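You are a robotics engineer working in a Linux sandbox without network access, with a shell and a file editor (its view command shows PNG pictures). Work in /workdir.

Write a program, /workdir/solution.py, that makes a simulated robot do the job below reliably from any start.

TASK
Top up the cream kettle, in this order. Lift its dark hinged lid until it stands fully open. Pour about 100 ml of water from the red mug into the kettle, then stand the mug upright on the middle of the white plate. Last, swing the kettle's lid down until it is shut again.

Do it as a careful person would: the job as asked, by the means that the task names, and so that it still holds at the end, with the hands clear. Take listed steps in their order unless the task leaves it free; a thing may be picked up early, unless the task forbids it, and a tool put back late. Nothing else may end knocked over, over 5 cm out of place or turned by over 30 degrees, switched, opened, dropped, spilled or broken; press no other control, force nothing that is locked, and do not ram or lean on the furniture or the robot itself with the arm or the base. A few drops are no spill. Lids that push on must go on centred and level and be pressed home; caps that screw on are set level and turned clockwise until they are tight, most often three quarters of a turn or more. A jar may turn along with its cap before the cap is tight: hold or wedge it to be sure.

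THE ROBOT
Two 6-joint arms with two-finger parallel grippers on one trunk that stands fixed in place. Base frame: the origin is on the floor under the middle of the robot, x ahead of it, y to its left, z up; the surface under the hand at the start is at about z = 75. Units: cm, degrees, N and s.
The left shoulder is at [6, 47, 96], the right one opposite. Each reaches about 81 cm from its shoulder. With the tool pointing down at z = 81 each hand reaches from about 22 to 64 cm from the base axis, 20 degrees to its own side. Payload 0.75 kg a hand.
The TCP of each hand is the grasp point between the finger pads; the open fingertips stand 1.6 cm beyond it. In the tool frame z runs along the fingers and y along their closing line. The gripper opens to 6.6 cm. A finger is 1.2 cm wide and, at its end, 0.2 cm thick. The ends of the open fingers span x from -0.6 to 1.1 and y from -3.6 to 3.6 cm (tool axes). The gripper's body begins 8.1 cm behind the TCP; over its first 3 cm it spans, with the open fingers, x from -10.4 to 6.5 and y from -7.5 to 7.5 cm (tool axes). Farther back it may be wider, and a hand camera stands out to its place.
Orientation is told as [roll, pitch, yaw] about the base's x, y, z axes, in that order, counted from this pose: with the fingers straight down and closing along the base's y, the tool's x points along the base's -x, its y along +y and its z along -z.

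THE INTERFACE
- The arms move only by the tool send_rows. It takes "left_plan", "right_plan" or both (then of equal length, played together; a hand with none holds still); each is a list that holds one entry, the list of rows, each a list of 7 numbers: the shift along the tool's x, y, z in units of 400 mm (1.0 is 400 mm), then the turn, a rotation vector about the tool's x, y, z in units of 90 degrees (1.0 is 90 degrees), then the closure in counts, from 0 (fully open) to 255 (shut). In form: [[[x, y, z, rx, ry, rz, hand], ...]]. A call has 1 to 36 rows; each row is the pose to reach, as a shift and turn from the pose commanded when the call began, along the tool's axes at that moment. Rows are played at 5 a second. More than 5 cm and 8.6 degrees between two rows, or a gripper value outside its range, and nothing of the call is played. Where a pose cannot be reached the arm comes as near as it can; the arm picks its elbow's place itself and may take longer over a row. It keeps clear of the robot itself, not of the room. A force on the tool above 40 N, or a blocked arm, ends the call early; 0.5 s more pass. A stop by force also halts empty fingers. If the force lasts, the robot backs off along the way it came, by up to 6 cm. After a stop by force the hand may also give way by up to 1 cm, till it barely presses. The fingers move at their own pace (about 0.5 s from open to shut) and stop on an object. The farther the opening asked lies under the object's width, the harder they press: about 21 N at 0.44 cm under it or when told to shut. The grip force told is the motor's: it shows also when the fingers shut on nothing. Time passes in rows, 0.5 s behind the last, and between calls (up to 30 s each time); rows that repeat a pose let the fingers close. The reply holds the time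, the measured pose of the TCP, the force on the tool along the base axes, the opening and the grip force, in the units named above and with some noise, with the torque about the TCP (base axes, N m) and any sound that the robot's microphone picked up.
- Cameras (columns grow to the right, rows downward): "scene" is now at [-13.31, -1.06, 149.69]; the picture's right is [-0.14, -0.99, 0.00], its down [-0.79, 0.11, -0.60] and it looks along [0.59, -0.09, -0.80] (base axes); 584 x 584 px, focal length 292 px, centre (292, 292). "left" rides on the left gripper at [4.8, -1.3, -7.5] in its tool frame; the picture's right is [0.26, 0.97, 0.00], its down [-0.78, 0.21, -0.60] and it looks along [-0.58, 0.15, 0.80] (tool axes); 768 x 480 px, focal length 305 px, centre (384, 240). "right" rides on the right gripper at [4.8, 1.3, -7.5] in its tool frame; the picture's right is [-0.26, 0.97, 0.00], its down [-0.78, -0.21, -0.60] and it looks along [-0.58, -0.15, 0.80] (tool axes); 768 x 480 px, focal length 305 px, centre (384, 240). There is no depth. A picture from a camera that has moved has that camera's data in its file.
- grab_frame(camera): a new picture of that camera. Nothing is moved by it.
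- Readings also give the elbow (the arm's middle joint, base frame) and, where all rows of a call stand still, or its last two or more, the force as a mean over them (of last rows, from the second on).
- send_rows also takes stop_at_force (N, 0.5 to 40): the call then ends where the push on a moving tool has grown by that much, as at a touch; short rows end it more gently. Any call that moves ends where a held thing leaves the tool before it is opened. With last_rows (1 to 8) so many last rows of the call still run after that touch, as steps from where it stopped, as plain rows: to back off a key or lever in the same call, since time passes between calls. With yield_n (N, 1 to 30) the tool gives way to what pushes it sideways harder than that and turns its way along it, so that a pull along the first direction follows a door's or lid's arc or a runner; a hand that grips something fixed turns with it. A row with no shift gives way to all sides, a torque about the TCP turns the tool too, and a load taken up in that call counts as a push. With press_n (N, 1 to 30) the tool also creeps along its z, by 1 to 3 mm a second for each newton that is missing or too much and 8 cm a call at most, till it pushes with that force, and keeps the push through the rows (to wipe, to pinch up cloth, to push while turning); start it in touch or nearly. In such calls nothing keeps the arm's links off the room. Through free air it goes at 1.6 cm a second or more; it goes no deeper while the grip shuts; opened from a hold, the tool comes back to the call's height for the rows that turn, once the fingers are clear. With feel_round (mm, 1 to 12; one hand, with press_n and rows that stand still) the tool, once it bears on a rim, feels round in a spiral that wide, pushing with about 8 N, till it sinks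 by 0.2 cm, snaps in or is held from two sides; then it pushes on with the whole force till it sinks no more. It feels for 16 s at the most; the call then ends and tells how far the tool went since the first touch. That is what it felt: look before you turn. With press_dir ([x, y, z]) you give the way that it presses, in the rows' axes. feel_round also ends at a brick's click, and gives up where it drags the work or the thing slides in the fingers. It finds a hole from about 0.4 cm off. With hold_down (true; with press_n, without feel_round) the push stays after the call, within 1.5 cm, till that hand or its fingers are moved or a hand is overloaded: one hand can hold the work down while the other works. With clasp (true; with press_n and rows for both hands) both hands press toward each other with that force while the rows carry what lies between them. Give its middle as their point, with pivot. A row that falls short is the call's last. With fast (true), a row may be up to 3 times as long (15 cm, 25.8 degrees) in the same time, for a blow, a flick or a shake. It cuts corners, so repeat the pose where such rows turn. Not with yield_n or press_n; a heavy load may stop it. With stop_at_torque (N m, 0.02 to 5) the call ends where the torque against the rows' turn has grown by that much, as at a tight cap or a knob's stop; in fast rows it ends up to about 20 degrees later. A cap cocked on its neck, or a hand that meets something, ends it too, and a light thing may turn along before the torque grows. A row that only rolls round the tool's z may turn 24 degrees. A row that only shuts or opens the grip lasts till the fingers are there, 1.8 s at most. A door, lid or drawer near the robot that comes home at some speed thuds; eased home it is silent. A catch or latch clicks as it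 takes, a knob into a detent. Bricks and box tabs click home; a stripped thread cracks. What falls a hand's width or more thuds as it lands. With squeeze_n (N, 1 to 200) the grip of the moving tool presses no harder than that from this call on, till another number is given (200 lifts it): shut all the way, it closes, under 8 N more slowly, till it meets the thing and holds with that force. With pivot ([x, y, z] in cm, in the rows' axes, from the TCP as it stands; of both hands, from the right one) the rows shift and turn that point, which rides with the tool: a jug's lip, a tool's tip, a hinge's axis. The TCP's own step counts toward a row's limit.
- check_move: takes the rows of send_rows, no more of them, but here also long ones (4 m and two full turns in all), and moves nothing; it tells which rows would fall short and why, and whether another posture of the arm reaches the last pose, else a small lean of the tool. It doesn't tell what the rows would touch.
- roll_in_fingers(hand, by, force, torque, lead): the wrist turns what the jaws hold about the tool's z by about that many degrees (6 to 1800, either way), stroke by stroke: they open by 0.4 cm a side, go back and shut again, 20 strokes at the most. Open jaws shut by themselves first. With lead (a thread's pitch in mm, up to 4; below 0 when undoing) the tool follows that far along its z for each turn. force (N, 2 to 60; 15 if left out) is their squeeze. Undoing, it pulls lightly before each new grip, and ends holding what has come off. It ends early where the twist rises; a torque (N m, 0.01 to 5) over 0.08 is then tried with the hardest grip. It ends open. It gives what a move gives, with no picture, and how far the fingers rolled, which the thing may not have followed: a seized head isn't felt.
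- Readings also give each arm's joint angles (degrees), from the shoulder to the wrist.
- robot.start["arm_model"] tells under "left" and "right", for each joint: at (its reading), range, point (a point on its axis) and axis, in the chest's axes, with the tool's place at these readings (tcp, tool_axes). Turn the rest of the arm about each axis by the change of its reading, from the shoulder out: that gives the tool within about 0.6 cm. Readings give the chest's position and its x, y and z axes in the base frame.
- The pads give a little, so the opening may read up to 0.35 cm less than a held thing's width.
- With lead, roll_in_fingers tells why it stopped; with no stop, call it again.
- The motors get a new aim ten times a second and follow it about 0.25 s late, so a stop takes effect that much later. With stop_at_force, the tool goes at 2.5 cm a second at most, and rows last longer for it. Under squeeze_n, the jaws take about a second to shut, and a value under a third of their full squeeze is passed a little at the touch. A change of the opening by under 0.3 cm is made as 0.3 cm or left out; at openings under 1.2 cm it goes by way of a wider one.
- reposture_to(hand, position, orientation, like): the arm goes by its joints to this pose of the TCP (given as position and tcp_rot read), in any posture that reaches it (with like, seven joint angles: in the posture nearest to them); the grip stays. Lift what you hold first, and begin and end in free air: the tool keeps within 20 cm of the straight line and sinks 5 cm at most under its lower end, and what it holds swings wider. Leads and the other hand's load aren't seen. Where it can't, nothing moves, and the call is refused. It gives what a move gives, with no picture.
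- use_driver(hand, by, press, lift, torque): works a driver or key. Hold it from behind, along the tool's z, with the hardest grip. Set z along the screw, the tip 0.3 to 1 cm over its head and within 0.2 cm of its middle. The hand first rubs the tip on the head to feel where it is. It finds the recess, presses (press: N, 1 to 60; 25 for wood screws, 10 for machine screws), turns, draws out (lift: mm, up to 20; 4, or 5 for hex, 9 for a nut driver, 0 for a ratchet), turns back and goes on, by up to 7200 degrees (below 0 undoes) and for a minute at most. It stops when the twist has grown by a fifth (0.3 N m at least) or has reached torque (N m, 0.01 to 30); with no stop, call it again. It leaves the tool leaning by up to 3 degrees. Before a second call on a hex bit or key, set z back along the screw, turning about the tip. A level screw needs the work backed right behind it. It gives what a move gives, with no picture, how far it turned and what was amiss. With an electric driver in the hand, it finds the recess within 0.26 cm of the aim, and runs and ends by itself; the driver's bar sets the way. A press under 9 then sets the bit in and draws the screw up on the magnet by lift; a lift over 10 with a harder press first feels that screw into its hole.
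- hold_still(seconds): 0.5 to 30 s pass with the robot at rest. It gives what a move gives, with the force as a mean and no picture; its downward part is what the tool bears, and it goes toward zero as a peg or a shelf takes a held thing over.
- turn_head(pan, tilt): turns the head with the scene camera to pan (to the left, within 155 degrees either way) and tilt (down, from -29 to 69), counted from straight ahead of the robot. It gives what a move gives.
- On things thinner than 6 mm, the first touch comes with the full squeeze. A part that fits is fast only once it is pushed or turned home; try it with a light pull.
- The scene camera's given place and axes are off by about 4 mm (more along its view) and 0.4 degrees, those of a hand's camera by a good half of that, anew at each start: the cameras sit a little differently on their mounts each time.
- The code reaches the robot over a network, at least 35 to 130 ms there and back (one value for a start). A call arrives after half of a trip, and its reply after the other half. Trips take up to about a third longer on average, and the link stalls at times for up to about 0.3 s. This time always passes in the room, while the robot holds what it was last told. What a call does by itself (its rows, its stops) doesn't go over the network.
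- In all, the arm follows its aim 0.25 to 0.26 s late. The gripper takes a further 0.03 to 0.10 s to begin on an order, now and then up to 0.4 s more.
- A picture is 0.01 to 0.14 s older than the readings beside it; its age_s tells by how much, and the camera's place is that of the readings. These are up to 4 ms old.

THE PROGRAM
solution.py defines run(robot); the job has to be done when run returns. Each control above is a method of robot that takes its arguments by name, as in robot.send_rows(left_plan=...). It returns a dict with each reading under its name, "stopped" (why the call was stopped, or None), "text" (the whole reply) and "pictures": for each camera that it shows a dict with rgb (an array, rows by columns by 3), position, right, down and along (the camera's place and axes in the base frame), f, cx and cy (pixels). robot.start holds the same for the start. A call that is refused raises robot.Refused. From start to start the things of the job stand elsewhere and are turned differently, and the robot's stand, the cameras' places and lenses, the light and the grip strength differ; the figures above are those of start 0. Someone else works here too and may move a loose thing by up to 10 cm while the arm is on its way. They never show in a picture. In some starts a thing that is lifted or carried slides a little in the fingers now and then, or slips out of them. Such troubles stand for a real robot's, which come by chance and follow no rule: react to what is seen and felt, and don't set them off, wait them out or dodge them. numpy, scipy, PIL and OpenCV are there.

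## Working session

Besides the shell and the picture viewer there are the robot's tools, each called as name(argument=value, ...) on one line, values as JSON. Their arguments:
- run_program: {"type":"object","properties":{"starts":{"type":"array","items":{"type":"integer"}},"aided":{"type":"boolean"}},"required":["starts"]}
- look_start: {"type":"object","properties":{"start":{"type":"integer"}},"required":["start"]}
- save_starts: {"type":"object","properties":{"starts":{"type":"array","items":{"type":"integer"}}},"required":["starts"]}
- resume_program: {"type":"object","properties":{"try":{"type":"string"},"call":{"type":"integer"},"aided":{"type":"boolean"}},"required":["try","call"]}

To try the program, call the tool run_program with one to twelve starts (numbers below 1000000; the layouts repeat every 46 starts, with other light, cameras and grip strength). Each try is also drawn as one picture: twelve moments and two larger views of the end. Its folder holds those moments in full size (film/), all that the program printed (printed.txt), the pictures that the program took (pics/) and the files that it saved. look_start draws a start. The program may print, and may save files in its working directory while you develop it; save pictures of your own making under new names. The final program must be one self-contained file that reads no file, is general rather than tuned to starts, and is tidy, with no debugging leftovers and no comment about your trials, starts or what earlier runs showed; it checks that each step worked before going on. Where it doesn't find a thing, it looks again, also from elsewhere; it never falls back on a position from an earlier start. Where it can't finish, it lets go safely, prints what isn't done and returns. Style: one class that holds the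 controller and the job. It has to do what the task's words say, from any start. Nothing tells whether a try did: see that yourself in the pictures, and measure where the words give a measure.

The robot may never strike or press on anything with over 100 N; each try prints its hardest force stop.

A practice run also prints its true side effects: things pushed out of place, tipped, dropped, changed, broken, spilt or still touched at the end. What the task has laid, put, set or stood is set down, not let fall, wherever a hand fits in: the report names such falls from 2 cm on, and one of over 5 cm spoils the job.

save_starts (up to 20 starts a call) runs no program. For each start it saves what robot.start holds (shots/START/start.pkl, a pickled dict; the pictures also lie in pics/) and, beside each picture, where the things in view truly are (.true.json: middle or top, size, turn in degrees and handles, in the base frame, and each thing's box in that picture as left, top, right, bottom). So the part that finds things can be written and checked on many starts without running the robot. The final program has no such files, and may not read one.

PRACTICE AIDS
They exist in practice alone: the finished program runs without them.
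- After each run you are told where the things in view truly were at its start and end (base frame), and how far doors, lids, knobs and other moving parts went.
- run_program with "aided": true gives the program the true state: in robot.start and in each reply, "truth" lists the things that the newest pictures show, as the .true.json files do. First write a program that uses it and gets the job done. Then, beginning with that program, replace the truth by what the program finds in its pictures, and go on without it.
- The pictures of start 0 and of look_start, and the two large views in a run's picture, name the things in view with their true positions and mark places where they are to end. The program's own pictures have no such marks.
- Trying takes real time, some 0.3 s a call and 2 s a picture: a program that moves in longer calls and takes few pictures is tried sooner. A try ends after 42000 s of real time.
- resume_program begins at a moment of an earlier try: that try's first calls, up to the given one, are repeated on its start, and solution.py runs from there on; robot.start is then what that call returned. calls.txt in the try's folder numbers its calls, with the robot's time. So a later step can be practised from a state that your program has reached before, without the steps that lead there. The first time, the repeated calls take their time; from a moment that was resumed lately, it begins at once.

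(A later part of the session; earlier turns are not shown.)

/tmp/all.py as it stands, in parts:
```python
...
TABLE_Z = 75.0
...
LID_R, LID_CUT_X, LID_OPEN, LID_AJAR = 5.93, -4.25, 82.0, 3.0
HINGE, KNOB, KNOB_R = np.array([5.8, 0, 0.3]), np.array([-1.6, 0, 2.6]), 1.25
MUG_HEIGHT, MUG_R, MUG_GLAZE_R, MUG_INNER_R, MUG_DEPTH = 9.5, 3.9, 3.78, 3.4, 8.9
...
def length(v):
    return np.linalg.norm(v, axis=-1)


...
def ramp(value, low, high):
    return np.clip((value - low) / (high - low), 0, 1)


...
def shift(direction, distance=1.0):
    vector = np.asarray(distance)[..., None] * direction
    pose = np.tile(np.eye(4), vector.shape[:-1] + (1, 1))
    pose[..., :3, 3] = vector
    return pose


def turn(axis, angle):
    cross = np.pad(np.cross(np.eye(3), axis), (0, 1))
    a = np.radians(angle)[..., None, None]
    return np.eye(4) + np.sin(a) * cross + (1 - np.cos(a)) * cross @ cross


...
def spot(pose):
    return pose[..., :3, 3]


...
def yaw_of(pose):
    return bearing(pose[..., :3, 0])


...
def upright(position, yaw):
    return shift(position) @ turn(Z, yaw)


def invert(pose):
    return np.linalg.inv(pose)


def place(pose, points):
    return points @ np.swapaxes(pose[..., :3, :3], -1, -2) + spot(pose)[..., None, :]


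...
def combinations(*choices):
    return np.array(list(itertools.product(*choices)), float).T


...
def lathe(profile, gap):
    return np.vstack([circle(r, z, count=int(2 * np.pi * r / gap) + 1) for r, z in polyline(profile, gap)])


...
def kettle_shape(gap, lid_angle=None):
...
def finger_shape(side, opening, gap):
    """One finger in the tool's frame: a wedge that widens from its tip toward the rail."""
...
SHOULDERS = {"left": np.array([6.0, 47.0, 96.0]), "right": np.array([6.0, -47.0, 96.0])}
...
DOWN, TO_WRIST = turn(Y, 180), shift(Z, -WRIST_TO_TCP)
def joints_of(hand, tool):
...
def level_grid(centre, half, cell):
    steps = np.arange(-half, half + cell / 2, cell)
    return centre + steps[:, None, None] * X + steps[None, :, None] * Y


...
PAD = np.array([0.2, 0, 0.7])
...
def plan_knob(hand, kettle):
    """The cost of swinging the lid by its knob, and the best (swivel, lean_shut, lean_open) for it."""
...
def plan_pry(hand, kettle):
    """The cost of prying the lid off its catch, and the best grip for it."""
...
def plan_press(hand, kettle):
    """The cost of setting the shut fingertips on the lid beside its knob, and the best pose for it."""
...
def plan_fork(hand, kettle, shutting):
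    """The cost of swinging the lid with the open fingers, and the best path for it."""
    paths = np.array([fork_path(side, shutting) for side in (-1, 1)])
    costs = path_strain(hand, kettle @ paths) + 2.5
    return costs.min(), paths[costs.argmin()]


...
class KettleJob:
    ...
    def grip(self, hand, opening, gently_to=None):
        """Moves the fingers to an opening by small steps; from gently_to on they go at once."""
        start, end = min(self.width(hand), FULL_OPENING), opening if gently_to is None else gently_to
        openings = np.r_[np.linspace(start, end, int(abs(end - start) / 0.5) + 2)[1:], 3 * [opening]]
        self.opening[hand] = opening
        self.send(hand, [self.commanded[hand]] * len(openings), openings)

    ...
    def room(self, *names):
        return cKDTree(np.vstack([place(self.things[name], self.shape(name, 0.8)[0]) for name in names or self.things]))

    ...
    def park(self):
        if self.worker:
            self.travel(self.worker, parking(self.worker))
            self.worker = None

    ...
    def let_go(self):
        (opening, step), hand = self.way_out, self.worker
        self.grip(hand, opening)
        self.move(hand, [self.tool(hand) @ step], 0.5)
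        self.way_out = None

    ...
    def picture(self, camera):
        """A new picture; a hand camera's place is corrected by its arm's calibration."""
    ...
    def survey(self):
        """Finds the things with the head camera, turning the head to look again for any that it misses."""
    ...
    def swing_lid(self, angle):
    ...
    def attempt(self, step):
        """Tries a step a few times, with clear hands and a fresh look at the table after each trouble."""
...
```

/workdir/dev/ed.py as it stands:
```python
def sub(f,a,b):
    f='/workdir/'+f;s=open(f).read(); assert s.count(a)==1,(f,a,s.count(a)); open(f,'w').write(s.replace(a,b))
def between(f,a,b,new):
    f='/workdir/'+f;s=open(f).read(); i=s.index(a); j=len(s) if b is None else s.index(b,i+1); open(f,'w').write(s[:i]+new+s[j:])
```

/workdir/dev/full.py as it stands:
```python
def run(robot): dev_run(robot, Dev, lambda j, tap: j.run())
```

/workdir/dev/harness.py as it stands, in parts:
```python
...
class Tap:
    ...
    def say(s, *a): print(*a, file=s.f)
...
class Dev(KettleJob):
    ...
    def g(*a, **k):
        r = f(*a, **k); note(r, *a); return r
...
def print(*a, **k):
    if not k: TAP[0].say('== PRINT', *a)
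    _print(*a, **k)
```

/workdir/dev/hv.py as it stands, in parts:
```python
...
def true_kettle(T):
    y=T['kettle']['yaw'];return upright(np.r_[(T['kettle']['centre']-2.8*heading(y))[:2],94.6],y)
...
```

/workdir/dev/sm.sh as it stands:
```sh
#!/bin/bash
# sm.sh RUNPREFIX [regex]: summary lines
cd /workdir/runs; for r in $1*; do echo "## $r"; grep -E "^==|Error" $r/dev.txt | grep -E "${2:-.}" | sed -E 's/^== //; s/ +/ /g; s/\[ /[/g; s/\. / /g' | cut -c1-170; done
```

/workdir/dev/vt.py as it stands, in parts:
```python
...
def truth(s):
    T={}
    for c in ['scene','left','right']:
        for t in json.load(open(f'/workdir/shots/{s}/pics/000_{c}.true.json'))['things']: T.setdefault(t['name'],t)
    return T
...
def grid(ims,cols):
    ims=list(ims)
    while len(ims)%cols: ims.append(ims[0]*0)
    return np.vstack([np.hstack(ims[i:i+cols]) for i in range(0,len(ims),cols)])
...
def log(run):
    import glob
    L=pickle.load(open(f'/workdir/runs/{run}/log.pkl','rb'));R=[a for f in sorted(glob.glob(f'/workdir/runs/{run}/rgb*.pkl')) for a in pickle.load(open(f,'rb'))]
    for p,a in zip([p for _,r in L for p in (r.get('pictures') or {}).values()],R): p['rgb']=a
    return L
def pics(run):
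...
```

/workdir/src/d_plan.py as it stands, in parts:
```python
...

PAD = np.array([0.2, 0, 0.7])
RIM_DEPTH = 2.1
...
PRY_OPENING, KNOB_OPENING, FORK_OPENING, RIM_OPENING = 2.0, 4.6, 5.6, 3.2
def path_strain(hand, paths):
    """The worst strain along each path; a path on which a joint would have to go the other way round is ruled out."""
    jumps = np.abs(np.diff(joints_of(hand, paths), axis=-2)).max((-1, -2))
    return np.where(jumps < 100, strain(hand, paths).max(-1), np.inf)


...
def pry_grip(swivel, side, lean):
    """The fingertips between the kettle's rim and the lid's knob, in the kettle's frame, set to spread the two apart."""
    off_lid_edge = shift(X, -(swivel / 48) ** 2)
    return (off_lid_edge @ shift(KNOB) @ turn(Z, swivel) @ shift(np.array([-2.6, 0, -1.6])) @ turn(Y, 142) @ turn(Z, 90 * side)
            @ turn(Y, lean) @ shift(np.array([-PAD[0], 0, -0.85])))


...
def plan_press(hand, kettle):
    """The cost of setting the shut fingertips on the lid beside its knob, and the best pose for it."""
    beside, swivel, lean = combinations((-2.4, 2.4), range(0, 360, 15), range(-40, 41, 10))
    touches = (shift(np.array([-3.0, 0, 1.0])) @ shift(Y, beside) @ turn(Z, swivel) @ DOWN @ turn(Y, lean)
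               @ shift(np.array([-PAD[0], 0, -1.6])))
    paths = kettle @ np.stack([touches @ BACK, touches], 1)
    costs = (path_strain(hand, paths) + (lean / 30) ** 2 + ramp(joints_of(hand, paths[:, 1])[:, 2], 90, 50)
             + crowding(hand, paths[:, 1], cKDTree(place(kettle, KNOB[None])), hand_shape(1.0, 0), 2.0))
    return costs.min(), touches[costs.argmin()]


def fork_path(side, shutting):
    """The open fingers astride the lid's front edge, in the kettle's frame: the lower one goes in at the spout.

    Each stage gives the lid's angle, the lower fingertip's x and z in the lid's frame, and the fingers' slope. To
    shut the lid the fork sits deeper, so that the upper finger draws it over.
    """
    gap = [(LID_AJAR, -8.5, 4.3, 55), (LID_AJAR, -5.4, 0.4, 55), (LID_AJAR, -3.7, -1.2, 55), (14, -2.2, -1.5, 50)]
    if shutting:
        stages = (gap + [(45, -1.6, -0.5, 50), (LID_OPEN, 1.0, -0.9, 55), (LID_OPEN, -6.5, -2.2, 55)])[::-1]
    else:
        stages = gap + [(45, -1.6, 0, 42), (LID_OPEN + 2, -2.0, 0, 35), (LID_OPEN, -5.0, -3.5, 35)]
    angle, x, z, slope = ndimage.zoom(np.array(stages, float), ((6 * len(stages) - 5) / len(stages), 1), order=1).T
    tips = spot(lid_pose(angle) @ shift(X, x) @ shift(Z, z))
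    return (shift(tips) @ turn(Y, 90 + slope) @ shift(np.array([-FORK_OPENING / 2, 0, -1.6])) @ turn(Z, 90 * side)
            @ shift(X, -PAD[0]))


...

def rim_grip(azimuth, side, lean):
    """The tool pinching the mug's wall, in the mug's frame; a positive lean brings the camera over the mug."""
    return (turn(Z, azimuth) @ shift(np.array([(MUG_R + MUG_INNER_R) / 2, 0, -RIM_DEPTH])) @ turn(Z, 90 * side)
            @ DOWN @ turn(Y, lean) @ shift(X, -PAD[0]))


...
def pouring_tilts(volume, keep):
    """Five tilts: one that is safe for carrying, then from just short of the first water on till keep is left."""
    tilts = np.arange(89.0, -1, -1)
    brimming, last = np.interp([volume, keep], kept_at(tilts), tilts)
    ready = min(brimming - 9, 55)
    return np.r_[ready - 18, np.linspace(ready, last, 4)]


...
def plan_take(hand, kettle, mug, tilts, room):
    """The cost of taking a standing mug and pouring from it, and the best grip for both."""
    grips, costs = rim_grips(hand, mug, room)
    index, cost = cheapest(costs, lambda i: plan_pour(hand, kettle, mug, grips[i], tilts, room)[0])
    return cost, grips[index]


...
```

```bash
cd /workdir/dev; sed -n '/^def pics/,/^def [a-z]*(/p;/^def grid/,/^def [a-z]*(/p;/^def out/,+3p;/^def log/,+10p' vt.py | head -60; cat > q42.py <<'E'
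from hv import *
L=vt.log('043_start102');ims=[]
for n in (35,36,74,75,112,113):
    r=L[n][1];print(n,L[n][0],list((r.get('pictures') or {}).keys()),r['left_grip_force'])
E
python3 q42.py; ls ../runs/043_start102/film ../runs/043_start102/pics | head -30
```

```text
def grid(ims,cols):
    ims=list(ims)
    while len(ims)%cols: ims.append(ims[0]*0)
    return np.vstack([np.hstack(ims[i:i+cols]) for i in range(0,len(ims),cols)])
def out(im,name='a'): cv2.imwrite(f'/workdir/v/{name}.png',im[:,:,::-1])
def out(im,name='a'): cv2.imwrite(f'/workdir/v/{name}.png',im[:,:,::-1])
def label(im,t):
    im=np.ascontiguousarray(im); cv2.putText(im,str(t),(3,15),0,.5,(255,255,0),1); return im
def log(run):
def log(run):
    import glob
    L=pickle.load(open(f'/workdir/runs/{run}/log.pkl','rb'));R=[a for f in sorted(glob.glob(f'/workdir/runs/{run}/rgb*.pkl')) for a in pickle.load(open(f,'rb'))]
    for p,a in zip([p for _,r in L for p in (r.get('pictures') or {}).values()],R): p['rgb']=a
    return L
def pics(run):
def pics(run):
    L=log(run);P=[];last=L[0][1];T={}
    L=log(run);P=[];last=L[0][1];T={}
    for i,(t,r) in enumerate(L):
    for i,(t,r) in enumerate(L):
        if 'left_position' in r: last=r
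        if 'left_position' in r: last=r
        for th in r.get('truth') or []:
        for th in r.get('truth') or []:
            if th['name']=='mug' and th['size'][1]!=7.8: continue
            if th['name']=='mug' and th['size'][1]!=7.8: continue
            T[th['name']]=th
        if i:
            for c,p in r.get('pictures',{}).items(): P.append(dict(p,cam=c,tag=t,last=last,T=dict(T),job=r.get('job'),call=i))
    return P
def plane(p,o,a,b,ra,rb,s):
35 reach>settle>move [] 0.0
36 open_lid>unlatch>grip [] 0.1
74 reach>settle>move [] 0.1
75 open_lid>unlatch>grip [] 0.0
112 reach>settle>move [] 0.2
113 open_lid>unlatch>grip [] 0.1
../runs/043_start102/film:
00_0s.png
01_44s.png
02_81s.png
03_107s.png
04_160s.png
05_221s.png
06_287s.png
07_415s.png
08_560s.png
09_658s.png
10_745s.png
11_845s.png

../runs/043_start102/pics:
000_left.json
000_left.png
000_right.json
000_right.png
000_scene.json
000_scene.png
006_scene.json
006_scene.png
007_left.json
007_left.png
010_left.json
010_left.png
013_left.json
013_left.png
015_left.json
```

```bash
cd /workdir/dev; cat > r11.py <<'E'

def body(j, tap):
    j.picture('left')
    for w in (2.7,3.3,3.9,4.8,5.6):
        j.grip('left',w);j.picture('left')
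E
python3 res.py 043_start102 35 r11.py
```

```text
(no output)
```

resume_program(try="043_start102", call=35, aided=true)

```text
start 102: the program ran to its end; ended at 100 s after 11 calls; force stops 0; side effects: kettle lid is still touched; kettle is still touched; picture: runs/044_start102/film.png
truly, at the start (base frame, cm): kettle lid middle [61.9, 18.9, 94.9], turned to -0.0 degrees (shut 0.0, open 82.0); mug middle [37.5, -3.7, 79.7], turned -166.0 degrees; kettle middle [59.1, 18.6, 84.8], turned -173.0 degrees; side plate middle [33.9, -23.0, 76.1], turned -89.0 degrees
truly, at the end (base frame, cm): kettle lid middle [62.0, 19.1, 94.9], turned to -0.0 degrees (shut 0.0, open 82.0); mug middle [37.5, -3.7, 79.7], turned -166.0 degrees; kettle middle [59.2, 18.8, 84.9], turned -174.0 degrees; side plate middle [33.9, -23.0, 76.1], turned -89.0 degrees; mug middle [78.9, 21.3, 79.8], turned -20.0 degrees; kettle switch middle [55.7, 28.2, 77.3], turned to 0.0 degrees (shut 0.0, open 14.0); salt drum lid middle [86.4, 35.5, 92.8], turned -65.0 degrees; lid middle [62.0, 47.0, 85.3], turned -80.0 degrees; salt drum middle [86.4, 35.5, 84.0], turned -65.0 degrees; choc spread jar middle [62.0, 47.0, 80.5], turned -80.0 degrees; chocolate-smeared mug middle [94.5, 15.8, 79.8], turned -39.0 degrees; steel mixing bowl middle [82.6, -3.5, 80.2], turned -90.0 degrees; checked tea towel middle [72.9, -10.7, 75.2], its own corners [[67.0, -29.5, 75.1], [66.9, -29.4, 75.3], [92.4, -13.5, 75.3], [92.5, -13.6, 75.1]], 51% lying open
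truly, parts that move: kettle lid turns from 0 (shut) to 82 (open) degrees: -0 at the start, -0 to -0 on the way, -0 at the end; kettle switch turns from 0 (shut) to 14 (open) degrees: -0 at the start, -0 to -0 on the way, 0 at the end
```

```bash
cd /workdir/dev; grep -v PIC ../runs/044*/dev.txt | sed -E 's/ M .*//; s/ +/ /g' | cut -c1-150; python3 -c "
from hv import *
vt.out(vt.grid([cv2.resize((255*(p['rgb']/255.)**.6).astype(np.uint8),(512,320)) for p in vt.pics('044_start102')],3))"
```

```text
2 body>grip l t 92.7 [66.1 22.1 96.2] e [ 0.2 -0. 0.4] F [-2 1 8] w 2.64 | lid -0.0 K [59.1,18.7,84.8] -173.0 0
4 body>grip l t 94.3 [66.1 22. 96.3] e [ 0.1 -0.2 0.5] F [-6 2 10] w 3.19 | lid -0.0 K [59.1,18.7,84.8] -173.0 0
6 body>grip l t 96.0 [66. 21.8 96.5] e [ 0. -0.3 0.7] F [-10 4 10] w 3.79 | lid -0.0 K [59.1,18.7,84.8] -173.0 0
8 body>grip l t 97.8 [65.8 21.6 96.7] e [-0.1 -0.6 0.9] F [-16 4 12] w 4.66 | lid 0.0 K [59.1,18.8,84.8] -174.0 0
10 body>grip l t 99.5 [65.7 21.4 97. ] e [-0.2 -0.8 1.1] F [ 5 0 15] w 5.38 | lid -0.0 K [59.2,18.8,84.9] -174.0 0
cpu 0.14330691500000003
```

View /workdir/v/a.png

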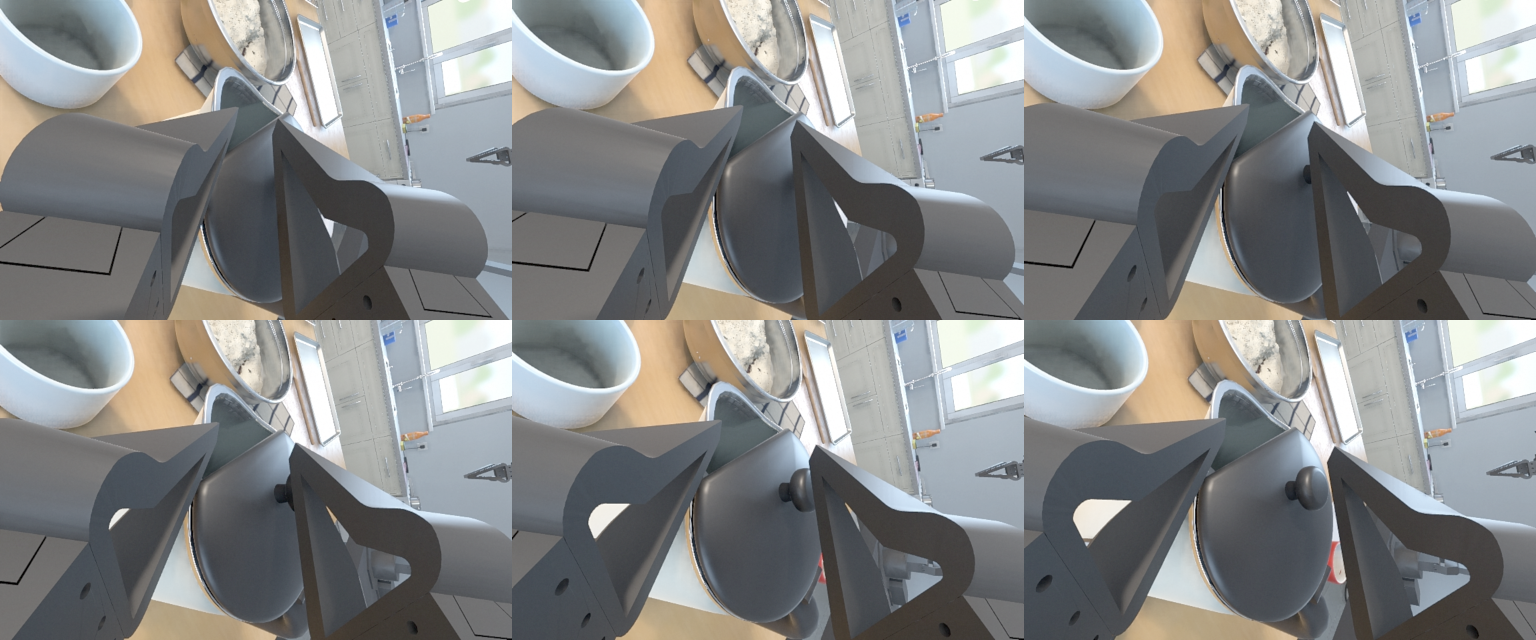

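```bash
cd /workdir/dev; cat > q43.py <<'E'
from hv import *
def grip(sw,sd,ln,tau=38,adv=0,out=None):
    out=(sw/48)**2 if out is None else out
    return shift(X,-out)@shift(KNOB)@turn(Z,sw)@shift(np.array([-2.6,adv,-1.6]))@turn(Y,180-tau)@turn(Z,90*sd)@turn(Y,ln)@shift(np.array([-PAD[0],0,-.85]))
F={s:finger_shape(s,0,.12) for s in(-1,1)};F={s:f[f[:,2]>-4] for s,f in F.items()}
def depth(P):
    r=length(P[:,:2]);lid=np.where((r<LID_R)&(P[:,0]>LID_CUT_X),np.interp(r,[0,2.5,4.5,LID_R],[1.35,1.2,.8,.35]),-9)
    return (np.where((r>5.45)&(r<5.9),0,-9)-P[:,2]).max(),(lid-P[:,2]).max()
KN=KNOB+lathe([(0,.45),(.9,.45),(1.2,0),(.4,-.6)],.1)
def judge(g,sd):
    lo=-1 if g[2,1]>0 else 1
    low=place(g,F[lo]+lo*Y);up=place(g,F[-lo]-lo*Y)
    a,b=depth(low);c=depth(up)[1];rise=max(a,b,c,0)
    # lower finger goes on till it bears
    t=0
    while t<1.4 and max(depth(low+rise*Z+lo*t*g[:3,1]))<0.01:t+=.05
    a,b=depth(low+rise*Z+lo*t*g[:3,1])
    k=place(invert(shift(Z,rise)@g),KN);s=(1.6-k[:,2])/5.8
    over=np.min([k[:,0]+.35+1.95*s,.85+1.5*s-k[:,0],1.6-k[:,2]],0)
    w=(-lo*k[:,1]-.2-2.2*s)[over>0].min()+1+t if over.max()>0 else 9
    tip=(low+rise*Z+lo*t*g[:3,1])[:,2].min()
    return np.array([rise,t,-b,tip,over.max(),w])
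if __name__=='__main__':
    print('rise, travel, lid clearance of lower finger, tip z, knob overlap, opening at touch')
    for a in[(0,1,0),(10,1,35),(40,1,55),(35,1,55),(35,1,50),(30,1,65)]: print(a,judge(grip(*a),1))
    for sw,ln in((35,55),(45,45),(50,40)):
        R=[]
        for tau,adv,out in itertools.product((38,32,26,20),(-.5,0,.5,1,1.5,2,2.5),(0,.3,.6,.9,1.2)):
            J=np.array([judge(shift(np.array([*e,0]))@grip(sw,1,ln,tau,adv,out),1) for e in((0,0),(.3,0),(-.3,0))])
            R.append((min(J[:,2].min()*2+.3,J[:,4].min())-J[:,3].max()*.5-(J[:,1].max()>1.3),tau,adv,out,J[0]))
        for r in sorted(R,key=lambda r:-r[0])[:5]: print(sw,ln,'%.2f'%r[0],*r[1:])
E
time python3 q43.py
```

```text
rise, travel, lid clearance of lower finger, tip z, knob overlap, opening at touch
(0, 1, 0) [ 0.09  0.2   8.63 -0.37  0.97  2.64]
(10, 1, 35) [ 0.24  0.15  8.68 -0.32  0.92  2.57]
(40, 1, 55) [ 0.86  0.75  0.01 -0.04  0.28  3.24]
(35, 1, 55) [ 0.8   0.65  0.04 -0.04  0.43  3.07]
(35, 1, 50) [ 0.73  0.55  0.16 -0.06  0.49  3.03]
(30, 1, 65) [ 1.07  0.05 -0.01 -0.12  0.27  2.24]
35 55 0.58 26 0 0.6 [ 0.45  0.35  0.14 -0.02  1.04  2.88]
35 55 0.58 26 0 0.9 [ 0.32  0.05  0.16 -0.02  1.05  2.8 ]
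35 55 0.48 20 1.5 0.9 [ 0.12  1.4   8.4  -0.6   1.28  3.62]
35 55 0.48 20 2 0.6 [ 0.12  1.4   8.41 -0.59  1.27  3.27]
35 55 0.47 32 0 0.9 [ 0.38  0.05  0.08 -0.03  0.83  2.84]
45 45 0.53 26 2.5 0 [ 0.35  0.05  0.58 -0.02  0.54  1.56]
45 45 0.51 26 1.5 0 [ 0.38  0.3   0.1  -0.1   0.99  2.05]
45 45 0.51 26 1.5 0.3 [ 0.35  0.05  0.29 -0.02  0.82  1.97]
45 45 0.47 26 0 0.9 [ 0.4   0.15  0.08 -0.02  1.01  2.78]
45 45 0.46 32 -0.5 1.2 [ 0.55  0.3   0.08 -0.02  0.67  3.24]
50 40 0.61 26 1.5 0 [ 0.46  0.45  0.15 -0.09  0.83  2.22]
50 40 0.60 26 0.5 0.9 [ 0.36  0.05  0.15 -0.02  0.86  2.51]
50 40 0.56 26 0 1.2 [ 0.36  0.05  0.13 -0.02  0.93  2.77]
50 40 0.52 26 1.5 0.3 [ 0.31  0.1   0.19 -0.09  0.75  2.04]
50 40 0.46 26 1 0.9 [ 0.36  0.05  0.54 -0.02  0.58  2.4 ]
real	0m13.781s
user	0m13.955s
sys	0m0.028s
```

```bash
cd /workdir/dev; cat > _e.py <<'E'
from ed import *
between('src/d_plan.py','def pry_grip','def plan_pry','''def pry_grip(swivel, side, lean):
    """The fingertips between the kettle's rim and the lid's knob, in the kettle's frame, set to spread the two apart.

    Fingers that lean far over rest higher on the rim, so they have to spread more level to meet the knob.
    """
    off_lid_edge, slope = shift(X, -(swivel / 48) ** 2), 38 - 14 * ramp(np.abs(lean), 35, 58)
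    return (off_lid_edge @ shift(KNOB) @ turn(Z, swivel) @ shift(np.array([-2.6, 0, -1.6])) @ turn(Y, 180 - slope)
            @ turn(Z, 90 * side) @ turn(Y, lean) @ shift(np.array([-PAD[0], 0, -0.85])))


''')
E
python3 _e.py; cat r8.py | head -20; grep -vE "sight" ../runs/043_start102/dev.txt | sed -n '24,40p' | cut -c1-60; grep -n "CAL" -B2 -A3 ../runs/031_start56/dev.txt | head -8 | cut -c1-60; cat > r12.py <<'E'

def body(j, tap):
    j.overview=j.picture('scene')
    j.park();j.survey()
    for i in range(4):
        j.attempt(j.unlatch);j.clicked=False
        tap.say('== LID',tap.T['kettle lid']['now'])
        if tap.T['kettle lid']['now']>1: j.attempt(j.shut_lid)
        j.lid_angle=0.0
E
```

```text
def body(j, tap):
    global plan_pry
    j.overview=j.picture('scene');j.confirm=lambda n:None
    for out,sw,ln in ((0,40,55),(0,45,60),(-.3,40,55),(.5,30,65)):
        def plan_pry(h,k):
            G=np.array([shift(X,-out)@pry_grip(sw,s,l) for s in(-1,1) for l in (ln,-ln)]);c=strain(h,k@G);return c.min(),G[c.argmin()]
        j.lid_angle=0.
        try: j.unlatch()
        except RuntimeError as e:
            print(e)
            if j.way_out: j.let_go()
        tap.say('== VAR',out,sw,ln,tap.truth()[:50])
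        if tap.T['kettle lid']['now']>1:
            j.clicked=False;j.lid_angle=LID_AJAR;p=j.park;j.park=lambda:None;j.shut_lid();j.park=p
== CAL left [ 0.19  0.2  -0.43 -0.25  0.51 -3.07] [-0.1   0.
22 prepare>inspect>visit PIC 8 left
23 visit>travel>move l t 61.8 [55.6 30.8 99.3] e [6.3 3.4 3.
24 visit>travel>move l t 66.9 [49.3 27.2 96.4] e [ 0.  -0.2 
25 visit>travel>move l t 73.9 [ 59.   19.4 104. ] e [0.  0. 
26 prepare>inspect>locate PIC 9 left
== plan free the lid 7.7
27 reach>travel>move l t 81.0 [ 64.9  26.3 107.7] e [0.1 0. 
28 reach>travel>move l t 83.0 [68.1 22.2 99.1] e [ 0.  -0.  
29 unlatch>reach>locate PIC 10 left
30 reach>settle>move l t 85.2 [67.3 22.  97.2] e [ 0.1 -0.3 
31 reach>settle>move l t 86.2 [67.2 22.3 97.4] e [-0.  -0.1 
32 reach>settle>move l t 87.6 [65.8 22.1 96.5] e [-0.1 -0.  
33 reach>settle>move l t 88.8 [65.8 22.1 96.5] e [-0.1 -0.1 
34 reach>settle>move l t 90.0 [66.1 22.1 96.3] e [ 0.2 -0.  
35 reach>settle>move l t 91.0 [66.2 22.2 96.3] e [ 0.2 -0.  
36 open_lid>unlatch>grip l t 93.6 [65.8 21.6 96.7] e [-0.1 -
28-21 inspect>calibrate>calibrate PIC 7 left
29-     sight kettle [ 0.42 -0.2   0.42] [ 2.   0.2 -3.7] sh
30:== CAL left [ 0.87  0.2  -0.26 -0.48  0.74 -2.02] [-0.36 
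31-22 unlatch>inspect>visit PIC 8 left
32-23 visit>travel>move l t 66.0 [ 52.8  28.8 102.3] e [8.  
33-24 visit>travel>move l t 70.8 [ 44.8  23.3 102.2] e [-0. 
--
393-309 inspect>calibrate>calibrate PIC 77 right
```

```bash
cd /workdir/dev; python3 res.py 043_start102 25 r12.py
```

```text
(no output)
```

resume_program(try="043_start102", call=25, aided=true)

```text
start 102: the program ran to its end; ended at 390 s after 126 calls; force stops 0; side effects: none; picture: runs/045_start102/film.png
truly, at the start (base frame, cm): kettle lid middle [61.9, 18.9, 94.9], turned to -0.0 degrees (shut 0.0, open 82.0); mug middle [37.5, -3.7, 79.7], turned -166.0 degrees; kettle middle [59.1, 18.6, 84.8], turned -173.0 degrees; side plate middle [33.9, -23.0, 76.1], turned -89.0 degrees
truly, at the end (base frame, cm): kettle lid middle [61.7, 18.0, 94.9], turned to -0.0 degrees (shut 0.0, open 82.0); mug middle [37.5, -3.7, 79.7], turned -166.0 degrees; kettle middle [58.9, 17.6, 84.8], turned -171.0 degrees; side plate middle [33.9, -23.0, 76.1], turned -89.0 degrees; lid middle [62.0, 47.0, 85.3], turned -80.0 degrees; teaspoon middle [40.0, 75.0, 75.7], turned -90.0 degrees
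truly, parts that move: kettle lid turns from 0 (shut) to 82 (open) degrees: -0 at the start, -0 to 2.9 on the way, -0 at the end; kettle switch turns from 0 (shut) to 14 (open) degrees: -0 at the start, -0 to -0 on the way, 0 at the end; kitchen scale tare button slides from 0 (shut) to 2 (open) mm: -0 at the start, -0 to -0 on the way, -0 at the end
```

```bash
cd /workdir/dev; ./sm.sh 045 'LID|PRINT|free'; python3 q41.py 045 | sed -E 's/ +/ /g; s/\[ /[/g'; python3 res.py 031_start56 24 r12.py
```

```text
## 045_start102
plan free the lid 7.9 left
plan free the lid 7.2
LID 2.9
plan free the lid 7.8 left
plan free the lid 7.5
LID 2.9
plan free the lid 7.6 left
plan free the lid 7.3
LID 2.9
plan free the lid 6.6 left
plan free the lid 6.7
LID 2.9
045_start102 l sw 35 sd 1 ln 55 before [-0.1 -0. 0.3] after [0.1 0.1 0.5] Kerr [-0.6 -0.2 -0.1] 1 w 3.38 lid 0.4 2.6 lev 1
045_start102 l sw 40 sd 1 ln 55 before [-0. 0. 0.4] after [0.1 0.1 0.4] Kerr [-0.6 -0.1 -0.1] 1 w 3.24 lid 0.2 2.4 lev 1
045_start102 l sw 35 sd 1 ln 55 before [-0.1 0.2 0.3] after [-0. 0.3 0.5] Kerr [-0.6 -0.1 -0.1] 1 w 3.0 lid 0.2 2.6 lev 1
045_start102 l sw 35 sd 1 ln 55 before [-0.2 0.2 0.3] after [-0.4 -0.1 0.3] Kerr [-0.6 -0.1 -0.2] 1 w 4.78 lid 2.9 2.7 lev 0
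```

resume_program(try="031_start56", call=24, aided=true)

```text
start 56: the program ran to its end; ended at 397 s after 126 calls; force stops 0; side effects: none; picture: runs/046_start56/film.png
truly, at the start (base frame, cm): kettle lid middle [61.9, 18.9, 94.9], turned to -0.0 degrees (shut 0.0, open 82.0); mug middle [37.5, -3.7, 79.7], turned -166.0 degrees; kettle middle [59.1, 18.6, 84.8], turned -173.0 degrees; side plate middle [33.9, -23.0, 76.1], turned -89.0 degrees
truly, at the end (base frame, cm): kettle lid middle [62.1, 18.4, 94.9], turned to -0.0 degrees (shut 0.0, open 82.0); mug middle [37.5, -3.7, 79.7], turned -166.0 degrees; kettle middle [59.3, 18.1, 84.8], turned -174.0 degrees; side plate middle [33.9, -23.0, 76.1], turned -89.0 degrees; lid middle [62.0, 47.0, 85.3], turned -80.0 degrees; teaspoon middle [40.0, 75.0, 75.7], turned -90.0 degrees
truly, parts that move: kettle lid turns from 0 (shut) to 82 (open) degrees: -0 at the start, -0 to 2.9 on the way, -0 at the end; kettle switch turns from 0 (shut) to 14 (open) degrees: -0 at the start, -0 to -0 on the way, 0 at the end
```

```bash
cd /workdir/dev; ./sm.sh 046 'LID|PRINT'; python3 q41.py 046 | sed -E 's/ +/ /g; s/\[ /[/g'
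```

```text
## 046_start56
LID 2.9
LID 2.9
LID 2.9
LID 2.9
046_start56 l sw 35 sd 1 ln 55 before [-0.2 0. 0.1] after [-0.1 0.3 0.4] Kerr [-0.8 -0.9 -0. ] 0 w 3.18 lid 0.2 2.3 lev 1
046_start56 l sw 40 sd 1 ln 55 before [-0. 0.1 0.4] after [0. 0.3 0.4] Kerr [-0.8 -0.9 -0.1] 0 w 3.25 lid 0.2 2.8 lev 1
046_start56 l sw 40 sd 1 ln 55 before [-0.1 0. 0.3] after [0.1 0.2 0.4] Kerr [-0.8 -0.9 -0.1] -0 w 3.29 lid 0.2 2.6 lev 1
046_start56 l sw 40 sd 1 ln 55 before [-0.1 -0. 0.3] after [-0.2 -0.2 0.5] Kerr [-0.8 -0.9 -0.1] 1 w 4.76 lid 2.9 2.8 lev 0
```

```bash
cd /workdir/dev; cat > q44.py <<'E'
from hv import *
from multiprocessing import Pool
K=[true_kettle(vt.truth(s)) for s in range(36)]
P=np.array([spot(k) for k in K]);d=length(P-SHOULDERS['left'])
print(' '.join('%d:(%d,%d)%d/%d'%(s,*P[s,:2],yaw_of(K[s]),d[s]) for s in np.argsort(d)))
def one(p):
    out=[]
    for yaw in range(-180,180,30):
        k=upright(np.r_[p,94.6],yaw);H=[h for h in SHOULDERS if length(spot(k)-SHOULDERS[h])<82]
        kn=min(plan_knob(h,k)[0] for h in H);f=[min(plan_fork(h,k,s)[0] for h in H) for s in(False,True)]
        c=[min(plan_pry(h,k)[0] for h in H),min(kn,f[0]),min(kn,f[1]),min(plan_press(h,k)[0] for h in H)]
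        out.append('/'.join('X' if x>=25 else '%.0f'%x for x in c).ljust(9))
    return str(p).ljust(9)+' '.join(out)
print(' '*9+' '.join(str(y).ljust(9) for y in range(-180,180,30)))
with Pool(2) as p: print(*p.map(one,[(42,36),(38,22),(38,5),(48,2),(50,15),(55,10),(58,4),(62,18),(60,30),(62,10)],1),sep='\n')
E
OMP_NUM_THREADS=1 timeout 570 python3 q44.py
```

```text
32:(46,36)-175/41 12:(39,13)97/47 27:(46,20)-3/47 0:(41,14)57/48 15:(38,10)82/48 28:(54,34)-13/50 11:(50,23)-6/50 23:(47,19)90/50 6:(54,28)99/51 19:(46,14)-155/51 25:(54,29)-57/51 14:(53,25)84/52 13:(45,12)96/52 9:(49,18)108/52 31:(46,13)23/52 1:(44,11)-31/52 33:(47,14)-77/53 17:(47,14)79/53 30:(56,27)103/53 34:(54,23)175/53 24:(54,21)-124/54 7:(53,18)109/55 22:(46,9)69/55 29:(53,18)-158/55 8:(45,8)-150/55 16:(56,21)-102/56 35:(49,10)-20/56 26:(59,28)-92/56 2:(52,13)112/57 20:(49,8)65/57 3:(52,11)146/58 4:(60,23)84/59 5:(47,3)99/59 18:(54,10)115/60 10:(61,18)-173/62 21:(57,4)96/66
         -180      -150      -120      -90       -60       -30       0         30        60        90        120       150      
(42, 36) 1/1/1/0   0/0/0/0   0/0/0/0   0/1/1/0   0/2/2/0   0/2/2/0   0/2/2/0   0/2/2/0   0/0/0/0   0/0/0/0   0/0/0/0   1/1/1/0  
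(38, 22) 0/0/0/0   0/0/0/0   0/0/0/0   0/2/2/0   0/2/2/0   0/3/2/0   0/2/2/0   0/1/1/0   0/0/0/0   0/0/0/0   1/0/0/0   2/1/1/0  
(38, 5)  1/0/0/1   0/0/0/1   0/1/1/0   0/1/1/0   0/0/0/0   0/1/1/0   0/2/3/0   0/0/0/0   0/0/0/1   0/0/0/1   0/1/1/1   1/0/0/1  
(48, 2)  4/0/0/2   1/1/1/1   0/1/1/1   0/1/1/1   0/1/1/1   0/2/9/1   0/18/X/1  0/1/1/1   0/1/1/2   0/0/0/2   0/1/1/2   2/1/1/2  
(50, 15) 3/0/0/1   1/0/0/1   0/0/0/1   0/2/20/0  0/2/2/0   0/2/2/1   0/2/3/0   0/2/2/1   0/0/0/1   2/0/0/1   4/0/0/1   8/1/1/1  
(55, 10) 6/1/1/2   2/0/0/2   1/1/1/1   0/X/X/1   0/2/X/1   0/2/X/1   0/3/X/1   0/X/X/1   1/1/1/1   3/0/0/2   4/1/1/2   11/1/1/2 
(58, 4)  9/1/1/3   4/2/2/3   1/X/X/2   0/X/X/2   0/X/X/2   0/X/X/2   0/X/X/2   1/X/X/2   1/1/1/2   1/1/1/3   2/2/2/11  7/3/3/X  
(62, 18) 9/1/1/2   3/1/1/2   1/1/1/2   0/X/X/1   0/5/X/1   0/3/X/1   0/3/X/1   0/X/X/1   1/1/1/2   3/1/1/2   8/1/1/2   X/1/1/3  
(60, 30) 7/0/0/1   2/0/0/1   1/0/0/1   0/1/1/1   0/2/X/1   0/2/3/1   0/2/3/1   0/2/X/1   0/1/1/1   1/0/0/1   3/0/0/1   8/0/0/1  
(62, 10) 12/2/2/3  4/2/2/3   1/2/2/2   0/X/X/2   0/X/X/2   0/X/X/2   0/X/X/2   0/X/X/2   2/2/2/2   5/1/1/3   18/2/2/4  X/2/2/X  
```

```bash
cd /workdir/dev; cat > _e.py <<'E'
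from ed import *
sub('src/d_plan.py','def fork_path(side, shutting):','def fork_path(shutting, side, lean_shut, lean_open, flatter):')
sub('src/d_plan.py','''    shut the lid the fork sits deeper, so that the upper finger draws it over.
''','''    shut the lid the fork sits deeper, so that the upper finger draws it over. For a kettle that is hard to reach, the
    hand leans sideways or slopes less.
''')
between('src/d_plan.py','    return (shift(tips) @ turn(Y, 90 + slope)','def rim_grip(','''    raised = ramp(angle, 14, LID_OPEN)
    return (shift(tips) @ turn(Y, 90 + slope - flatter * raised) @ shift(np.array([-FORK_OPENING / 2, 0, 0])) @ turn(Z, 90 * side)
            @ turn(Y, lean_shut + (lean_open - lean_shut) * raised) @ shift(-FINGERTIP))


def plan_fork(hand, kettle, shutting):
    """The cost of swinging the lid with the open fingers, and the best path for it."""
    ways = combinations((-1, 1), (-15, 0, 15), range(-45, 46, 15), (0, 4, 8))
    paths = np.array([fork_path(shutting, *way) for way in ways.T])
    costs = path_strain(hand, kettle @ paths) + 2.5 + (ways[1] / 12) ** 2 + (ways[2] / 40) ** 2 + (ways[3] / 8) ** 2
    return costs.min(), paths[costs.argmin()]


''')
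sub('src/d_plan.py','PAD = np.array([0.2, 0, 0.7])','PAD, FINGERTIP = np.array([0.2, 0, 0.7]), np.array([0.2, 0, 1.6])')
sub('src/d_plan.py','''    touches = (shift(np.array([-3.0, 0, 1.0])) @ shift(Y, beside) @ turn(Z, swivel) @ DOWN @ turn(Y, lean)
               @ shift(np.array([-PAD[0], 0, -1.6])))
''','''    touches = shift(np.array([-3.0, 0, 1.0])) @ shift(Y, beside) @ turn(Z, swivel) @ DOWN @ turn(Y, lean) @ shift(-FINGERTIP)
''')
sub('src/d_plan.py','range(0, 360, 15), range(-40, 41, 10))','range(0, 360, 15), range(-50, 51, 10))')
E
python3 _e.py; sed -i 's/^print(. .\.join(.%d:.*$//; s/\[(42,36),(38,22),(38,5),/[/' q44.py; OMP_NUM_THREADS=1 timeout 570 python3 q44.py; ./sm.sh 04[13] "fork" | grep -B1 fork | grep '##' | tr '\n' ' '; python3 kl.py 041_start72 | cut -c1-100 | sed -E 's/ +/ /g'
```

```text
         -180      -150      -120      -90       -60       -30       0         30        60        90        120       150      
(48, 2)  4/0/0/2   1/1/1/1   0/1/1/1   0/1/1/1   0/1/1/1   0/2/4/1   0/3/3/1   0/1/1/1   0/1/1/2   0/0/0/2   0/1/1/2   2/1/1/2  
(50, 15) 3/0/0/1   1/0/0/1   0/0/0/1   0/2/3/0   0/2/2/0   0/2/2/1   0/2/3/0   0/2/2/1   0/0/0/1   2/0/0/1   4/0/0/1   8/1/1/1  
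(55, 10) 6/1/1/2   2/0/0/2   1/1/1/1   0/3/3/1   0/2/4/1   0/2/5/1   0/3/3/1   0/5/5/1   1/1/1/1   3/0/0/2   4/1/1/2   11/1/1/2 
(58, 4)  9/1/1/3   4/2/2/3   1/X/X/2   0/5/7/2   0/4/X/2   0/4/X/2   0/5/14/2  1/X/X/2   1/1/1/2   1/1/1/3   2/2/2/4   7/3/3/4  
(62, 18) 9/1/1/2   3/1/1/2   1/1/1/2   0/5/5/1   0/3/4/1   0/3/X/1   0/3/4/1   0/4/5/1   1/1/1/2   3/1/1/2   8/1/1/2   X/1/1/3  
(60, 30) 7/0/0/1   2/0/0/1   1/0/0/1   0/1/1/1   0/2/3/1   0/2/3/1   0/2/3/1   0/2/3/1   0/1/1/1   1/0/0/1   3/0/0/1   8/0/0/1  
(62, 10) 12/2/2/3  4/2/2/3   1/2/2/2   0/14/14/2 0/4/X/2   0/4/X/2   0/5/X/2   0/X/X/2   2/2/2/2   5/1/1/3   18/2/2/3  X/2/2/4  
## 043_start73 ## 043_start74 ## 043_start79 ## 041_start72
28 open_lid>unlatch>grip l lid 10.9 K [ 59.4 28.2 -92. ] 0 bel [-0.2 1.5 0.2] -3 pad [-2.6 0.1 -
39 ing_by_knob>pinch>grip l lid 2.8 K [ 59.4 28.2 -92. ] 0 bel [0.3 1.2 0. ] 1 pad [0.2 0.3 0.2] w 
41 lid>swing_by_knob>move l lid 41.3 K [ 59.3 28.3 -91. ] 0 bel [0.3 1.1 0. ] 0 pad [0.1 0.2 0.4] w
42 lid>swing_by_knob>move l lid 79.9 K [ 59.4 28.2 -92. ] 0 bel [0.3 1.2 0. ] 1 pad [0.2 0.1 0.8] w
182 ing_by_knob>pinch>grip l lid 80.6 K [ 59.3 28.1 -93. ] 0 bel [0.1 1.5 0.2] 4 pad [0.3 0. 0.2] 
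184 lid>swing_by_knob>move l lid 39.8 K [ 59.3 28.1 -93. ] 0 bel [0.1 1.5 0.2] 4 pad [ 0.5 0.2 -0.
185 lid>swing_by_knob>move l lid 2.7 K [ 59.1 28.3 -92. ] 0 bel [0.4 1.3 0.2] 3 pad [ 0.2 0. -0.8
203 shut_lid>move l lid -0.0 K [ 59. 28.3 -91. ] 0 bel [0.2 1.2 0.1] 1 pad [-1.6 -2.5 -1. ] w 0.0 
204 shut_lid>move l lid -0.0 K [ 59. 28.3 -91. ] 0 bel [0.2 1.2 0.1] 1 pad [-1.7 -2.6 0.1] w 0.0 
```

```bash
cd /workdir/dev; grep -nE "unlatch>let_go>move" ../runs/043_start79/dev.txt | cut -c1-50; cat > r13.py <<'E'

def body(j, tap):
    global plan_fork, plan_knob
    j.overview=j.picture('scene');j.confirm=lambda n:None
    plan_knob=lambda h,k:(99,None)
    for a,b,f in ((0,0,8),(0,30,4),(15,45,0),(15,45,8)):
        def plan_fork(h,k,shutting):
            P=np.array([fork_path(shutting,s,a*t,b*t,f) for s in(-1,1) for t in(-1,1)])
            c=path_strain(h,k@P)+(100-joints_of(h,k@P)[...,2].min(1))/30;return c.min(),P[c.argmin()]
        for angle in (LID_OPEN,LID_AJAR):
            try: j.swing_lid(angle)
            except RuntimeError as e:
                print(e)
                if j.way_out: j.let_go()
            tap.say('== VAR',a,b,f,angle,tap.truth()[:42])
E
n=$(grep -E "unlatch>let_go>move" ../runs/043_start79/dev.txt | cut -d' ' -f1); echo $n; python3 res.py 043_start79 $n r13.py
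```

```text
48:36 unlatch>let_go>move l t 91.4 [46.6 21.3 98.7
36
```

resume_program(try="043_start79", call=36, aided=true)

```text
start 79: the program ran to its end; ended at 333 s after 127 calls; force stops 0; side effects: none; picture: runs/047_start79/film.png
truly, at the start (base frame, cm): kettle lid middle [47.9, 14.3, 94.9], turned to -0.0 degrees (shut 0.0, open 82.0); mug middle [29.4, -14.2, 79.7], turned 45.0 degrees; kettle middle [48.5, 11.5, 84.8], turned -77.0 degrees; side plate middle [28.8, -37.5, 76.1], turned 15.0 degrees; teaspoon middle [30.0, 65.0, 75.7], turned -90.0 degrees; dial middle [50.0, 74.5, 79.8], turned to 0.0 degrees (shut 0.0, open 355.0)
truly, at the end (base frame, cm): kettle lid middle [48.0, 14.2, 95.2], turned to 2.9 degrees (shut 0.0, open 82.0); mug middle [29.4, -14.2, 79.7], turned 45.0 degrees; kettle middle [48.6, 11.5, 84.8], turned -77.0 degrees; side plate middle [28.8, -37.5, 76.1], turned 15.0 degrees; kettle switch middle [39.7, 6.9, 77.2], turned to 0.0 degrees (shut 0.0, open 14.0); lid middle [52.0, 37.0, 85.3], turned -80.0 degrees; choc spread jar middle [52.0, 37.0, 80.5], turned -80.0 degrees; mug middle [68.9, 11.3, 79.8], turned -20.0 degrees; salt drum lid middle [76.4, 25.5, 92.8], turned -65.0 degrees; salt drum middle [76.4, 25.5, 84.0], turned -65.0 degrees
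truly, parts that move: kettle lid turns from 0 (shut) to 82 (open) degrees: -0 at the start, -0 to 82 on the way, 2.9 at the end; dial turns from 0 (shut) to 355 (open) degrees: 0 at the start, 0 to 0 on the way, 0 at the end; kitchen scale tare button slides from 0 (shut) to 2 (open) mm: -0 at the start, -0 to -0 on the way, -0 at the end; kettle switch turns from 0 (shut) to 14 (open) degrees: -0 at the start, -0 to -0 on the way, 0 at the end
no arm reaches well enough to swing the lid
```

```bash
cd /workdir/dev; ./sm.sh 047 'VAR|PRINT|Error'; grep -E "swing_by_fork>move|VAR" ../runs/047*/dev.txt | sed -E 's/.*VAR.*/@/; s/.*\| lid ([-0-9.]+) K \[[^]]*\] ([-0-9.]+) ([0-9]+) .*/\1(\3)/' | tr '\n' ' ' | tr '@' '\n'
```

```text
## 047_start79
VAR 0 0 8 82.0 | lid 82.0 K [48.6,11.6,84.8] -77.0 0 M [2
VAR 0 0 8 3.0 | lid 2.9 K [48.6,11.6,84.8] -77.0 0 M [29
VAR 0 30 4 82.0 | lid 81.9 K [48.6,11.6,84.8] -78.0 0 M [2
VAR 0 30 4 3.0 | lid 2.9 K [48.6,11.6,84.8] -78.0 0 M [29
VAR 15 45 0 82.0 | lid 82.0 K [48.5,11.5,84.8] -76.0 0 M [2
VAR 15 45 0 3.0 | lid 2.9 K [48.6,11.5,84.8] -77.0 0 M [29
PRINT no arm reaches well enough to swing the lid
VAR 15 45 8 82.0 | lid 2.9 K [48.6,11.5,84.8] -77.0 0 M [29
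VAR 15 45 8 3.0 | lid 2.9 K [48.6,11.5,84.8] -77.0 0 M [29
2.9(0) 7.8(0) 43.9(0) 82.0(0) 82.0(0) 
 43.6(0) 12.8(0) 2.9(0) 2.9(0) 2.9(0) 
 2.9(0) 4.6(2) 46.7(0) 82.0(1) 81.9(0) 
 45.3(0) 14.7(0) 2.9(0) 2.9(0) 2.9(0) 
 2.9(0) 3.9(2) 40.5(0) 82.0(0) 82.0(0) 
 60.9(0) 12.4(7) 7.3(6) 10.7(2) 2.9(0) 
 
 
 
```

```bash
cd /workdir/dev; cat > _e.py <<'E'
from ed import *
sub('src/d_plan.py','(-1, 1), (-15, 0, 15), range(-45','(-1, 1), range(-15, 16, 5), range(-45')
sub('src/d_plan.py','(ways[1] / 12) ** 2','(ways[1] / 8) ** 2')
E
python3 _e.py; cat > q45.py <<'E'
from hv import *
from multiprocessing import Pool
def one(p):
    out=[]
    for yaw in range(-180,180,45):
        k=upright(np.r_[p,94.6],yaw);room=cKDTree(place(k,kettle_shape(.8,LID_OPEN)[0]))
        places=level_grid(np.array([41,0,TABLE_Z]),14,1.0).reshape(-1,3)
        costs=np.max([length(places-sh) for sh in SHOULDERS.values()],0)-3*np.minimum(room.query(places+6*Z)[0],13)
        S=upright(places[costs.argmin()]+MUG_HEIGHT*Z,0);c=99
        for h in SHOULDERS:
            if c>6 and length(spot(k)-SHOULDERS[h])<80: c=min(c,plan_take(h,k,S,pouring_tilts(125,25),room)[0])
        out.append(('X' if c>=25 else '%.1f'%c).ljust(5))
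    return str(p).ljust(9)+' '.join(out)
print(' '*9+' '.join(str(y).ljust(5) for y in range(-180,180,45)))
with Pool(2) as p: print(*p.map(one,[(62,10),(58,4),(42,36),(38,5),(48,2),(62,18),(60,30),(55,10)],1),sep='\n')
E
OMP_NUM_THREADS=1 OPENBLAS_NUM_THREADS=1 timeout 575 python3 q45.py
```

```text
         -180  -135  -90   -45   0     45    90    135  
(62, 10) 5.5   5.1   3.4   2.5   1.8   4.5   7.5   9.1  
(58, 4)  6.3   5.1   3.1   4.7   2.2   6.5   8.1   9.0  
(42, 36) 0.8   0.7   1.3   0.7   0.8   1.3   0.8   0.6  
(38, 5)  3.6   4.3   3.6   1.9   2.7   4.5   4.3   2.9  
(48, 2)  3.8   3.3   1.3   1.5   1.7   3.2   3.6   4.2  
(62, 18) 4.1   3.6   1.8   1.1   1.3   3.0   3.6   4.5  
(60, 30) 3.1   2.9   1.5   0.7   0.9   1.2   2.3   3.0  
(55, 10) 3.7   3.2   1.5   1.2   1.2   3.1   3.5   4.1  
```

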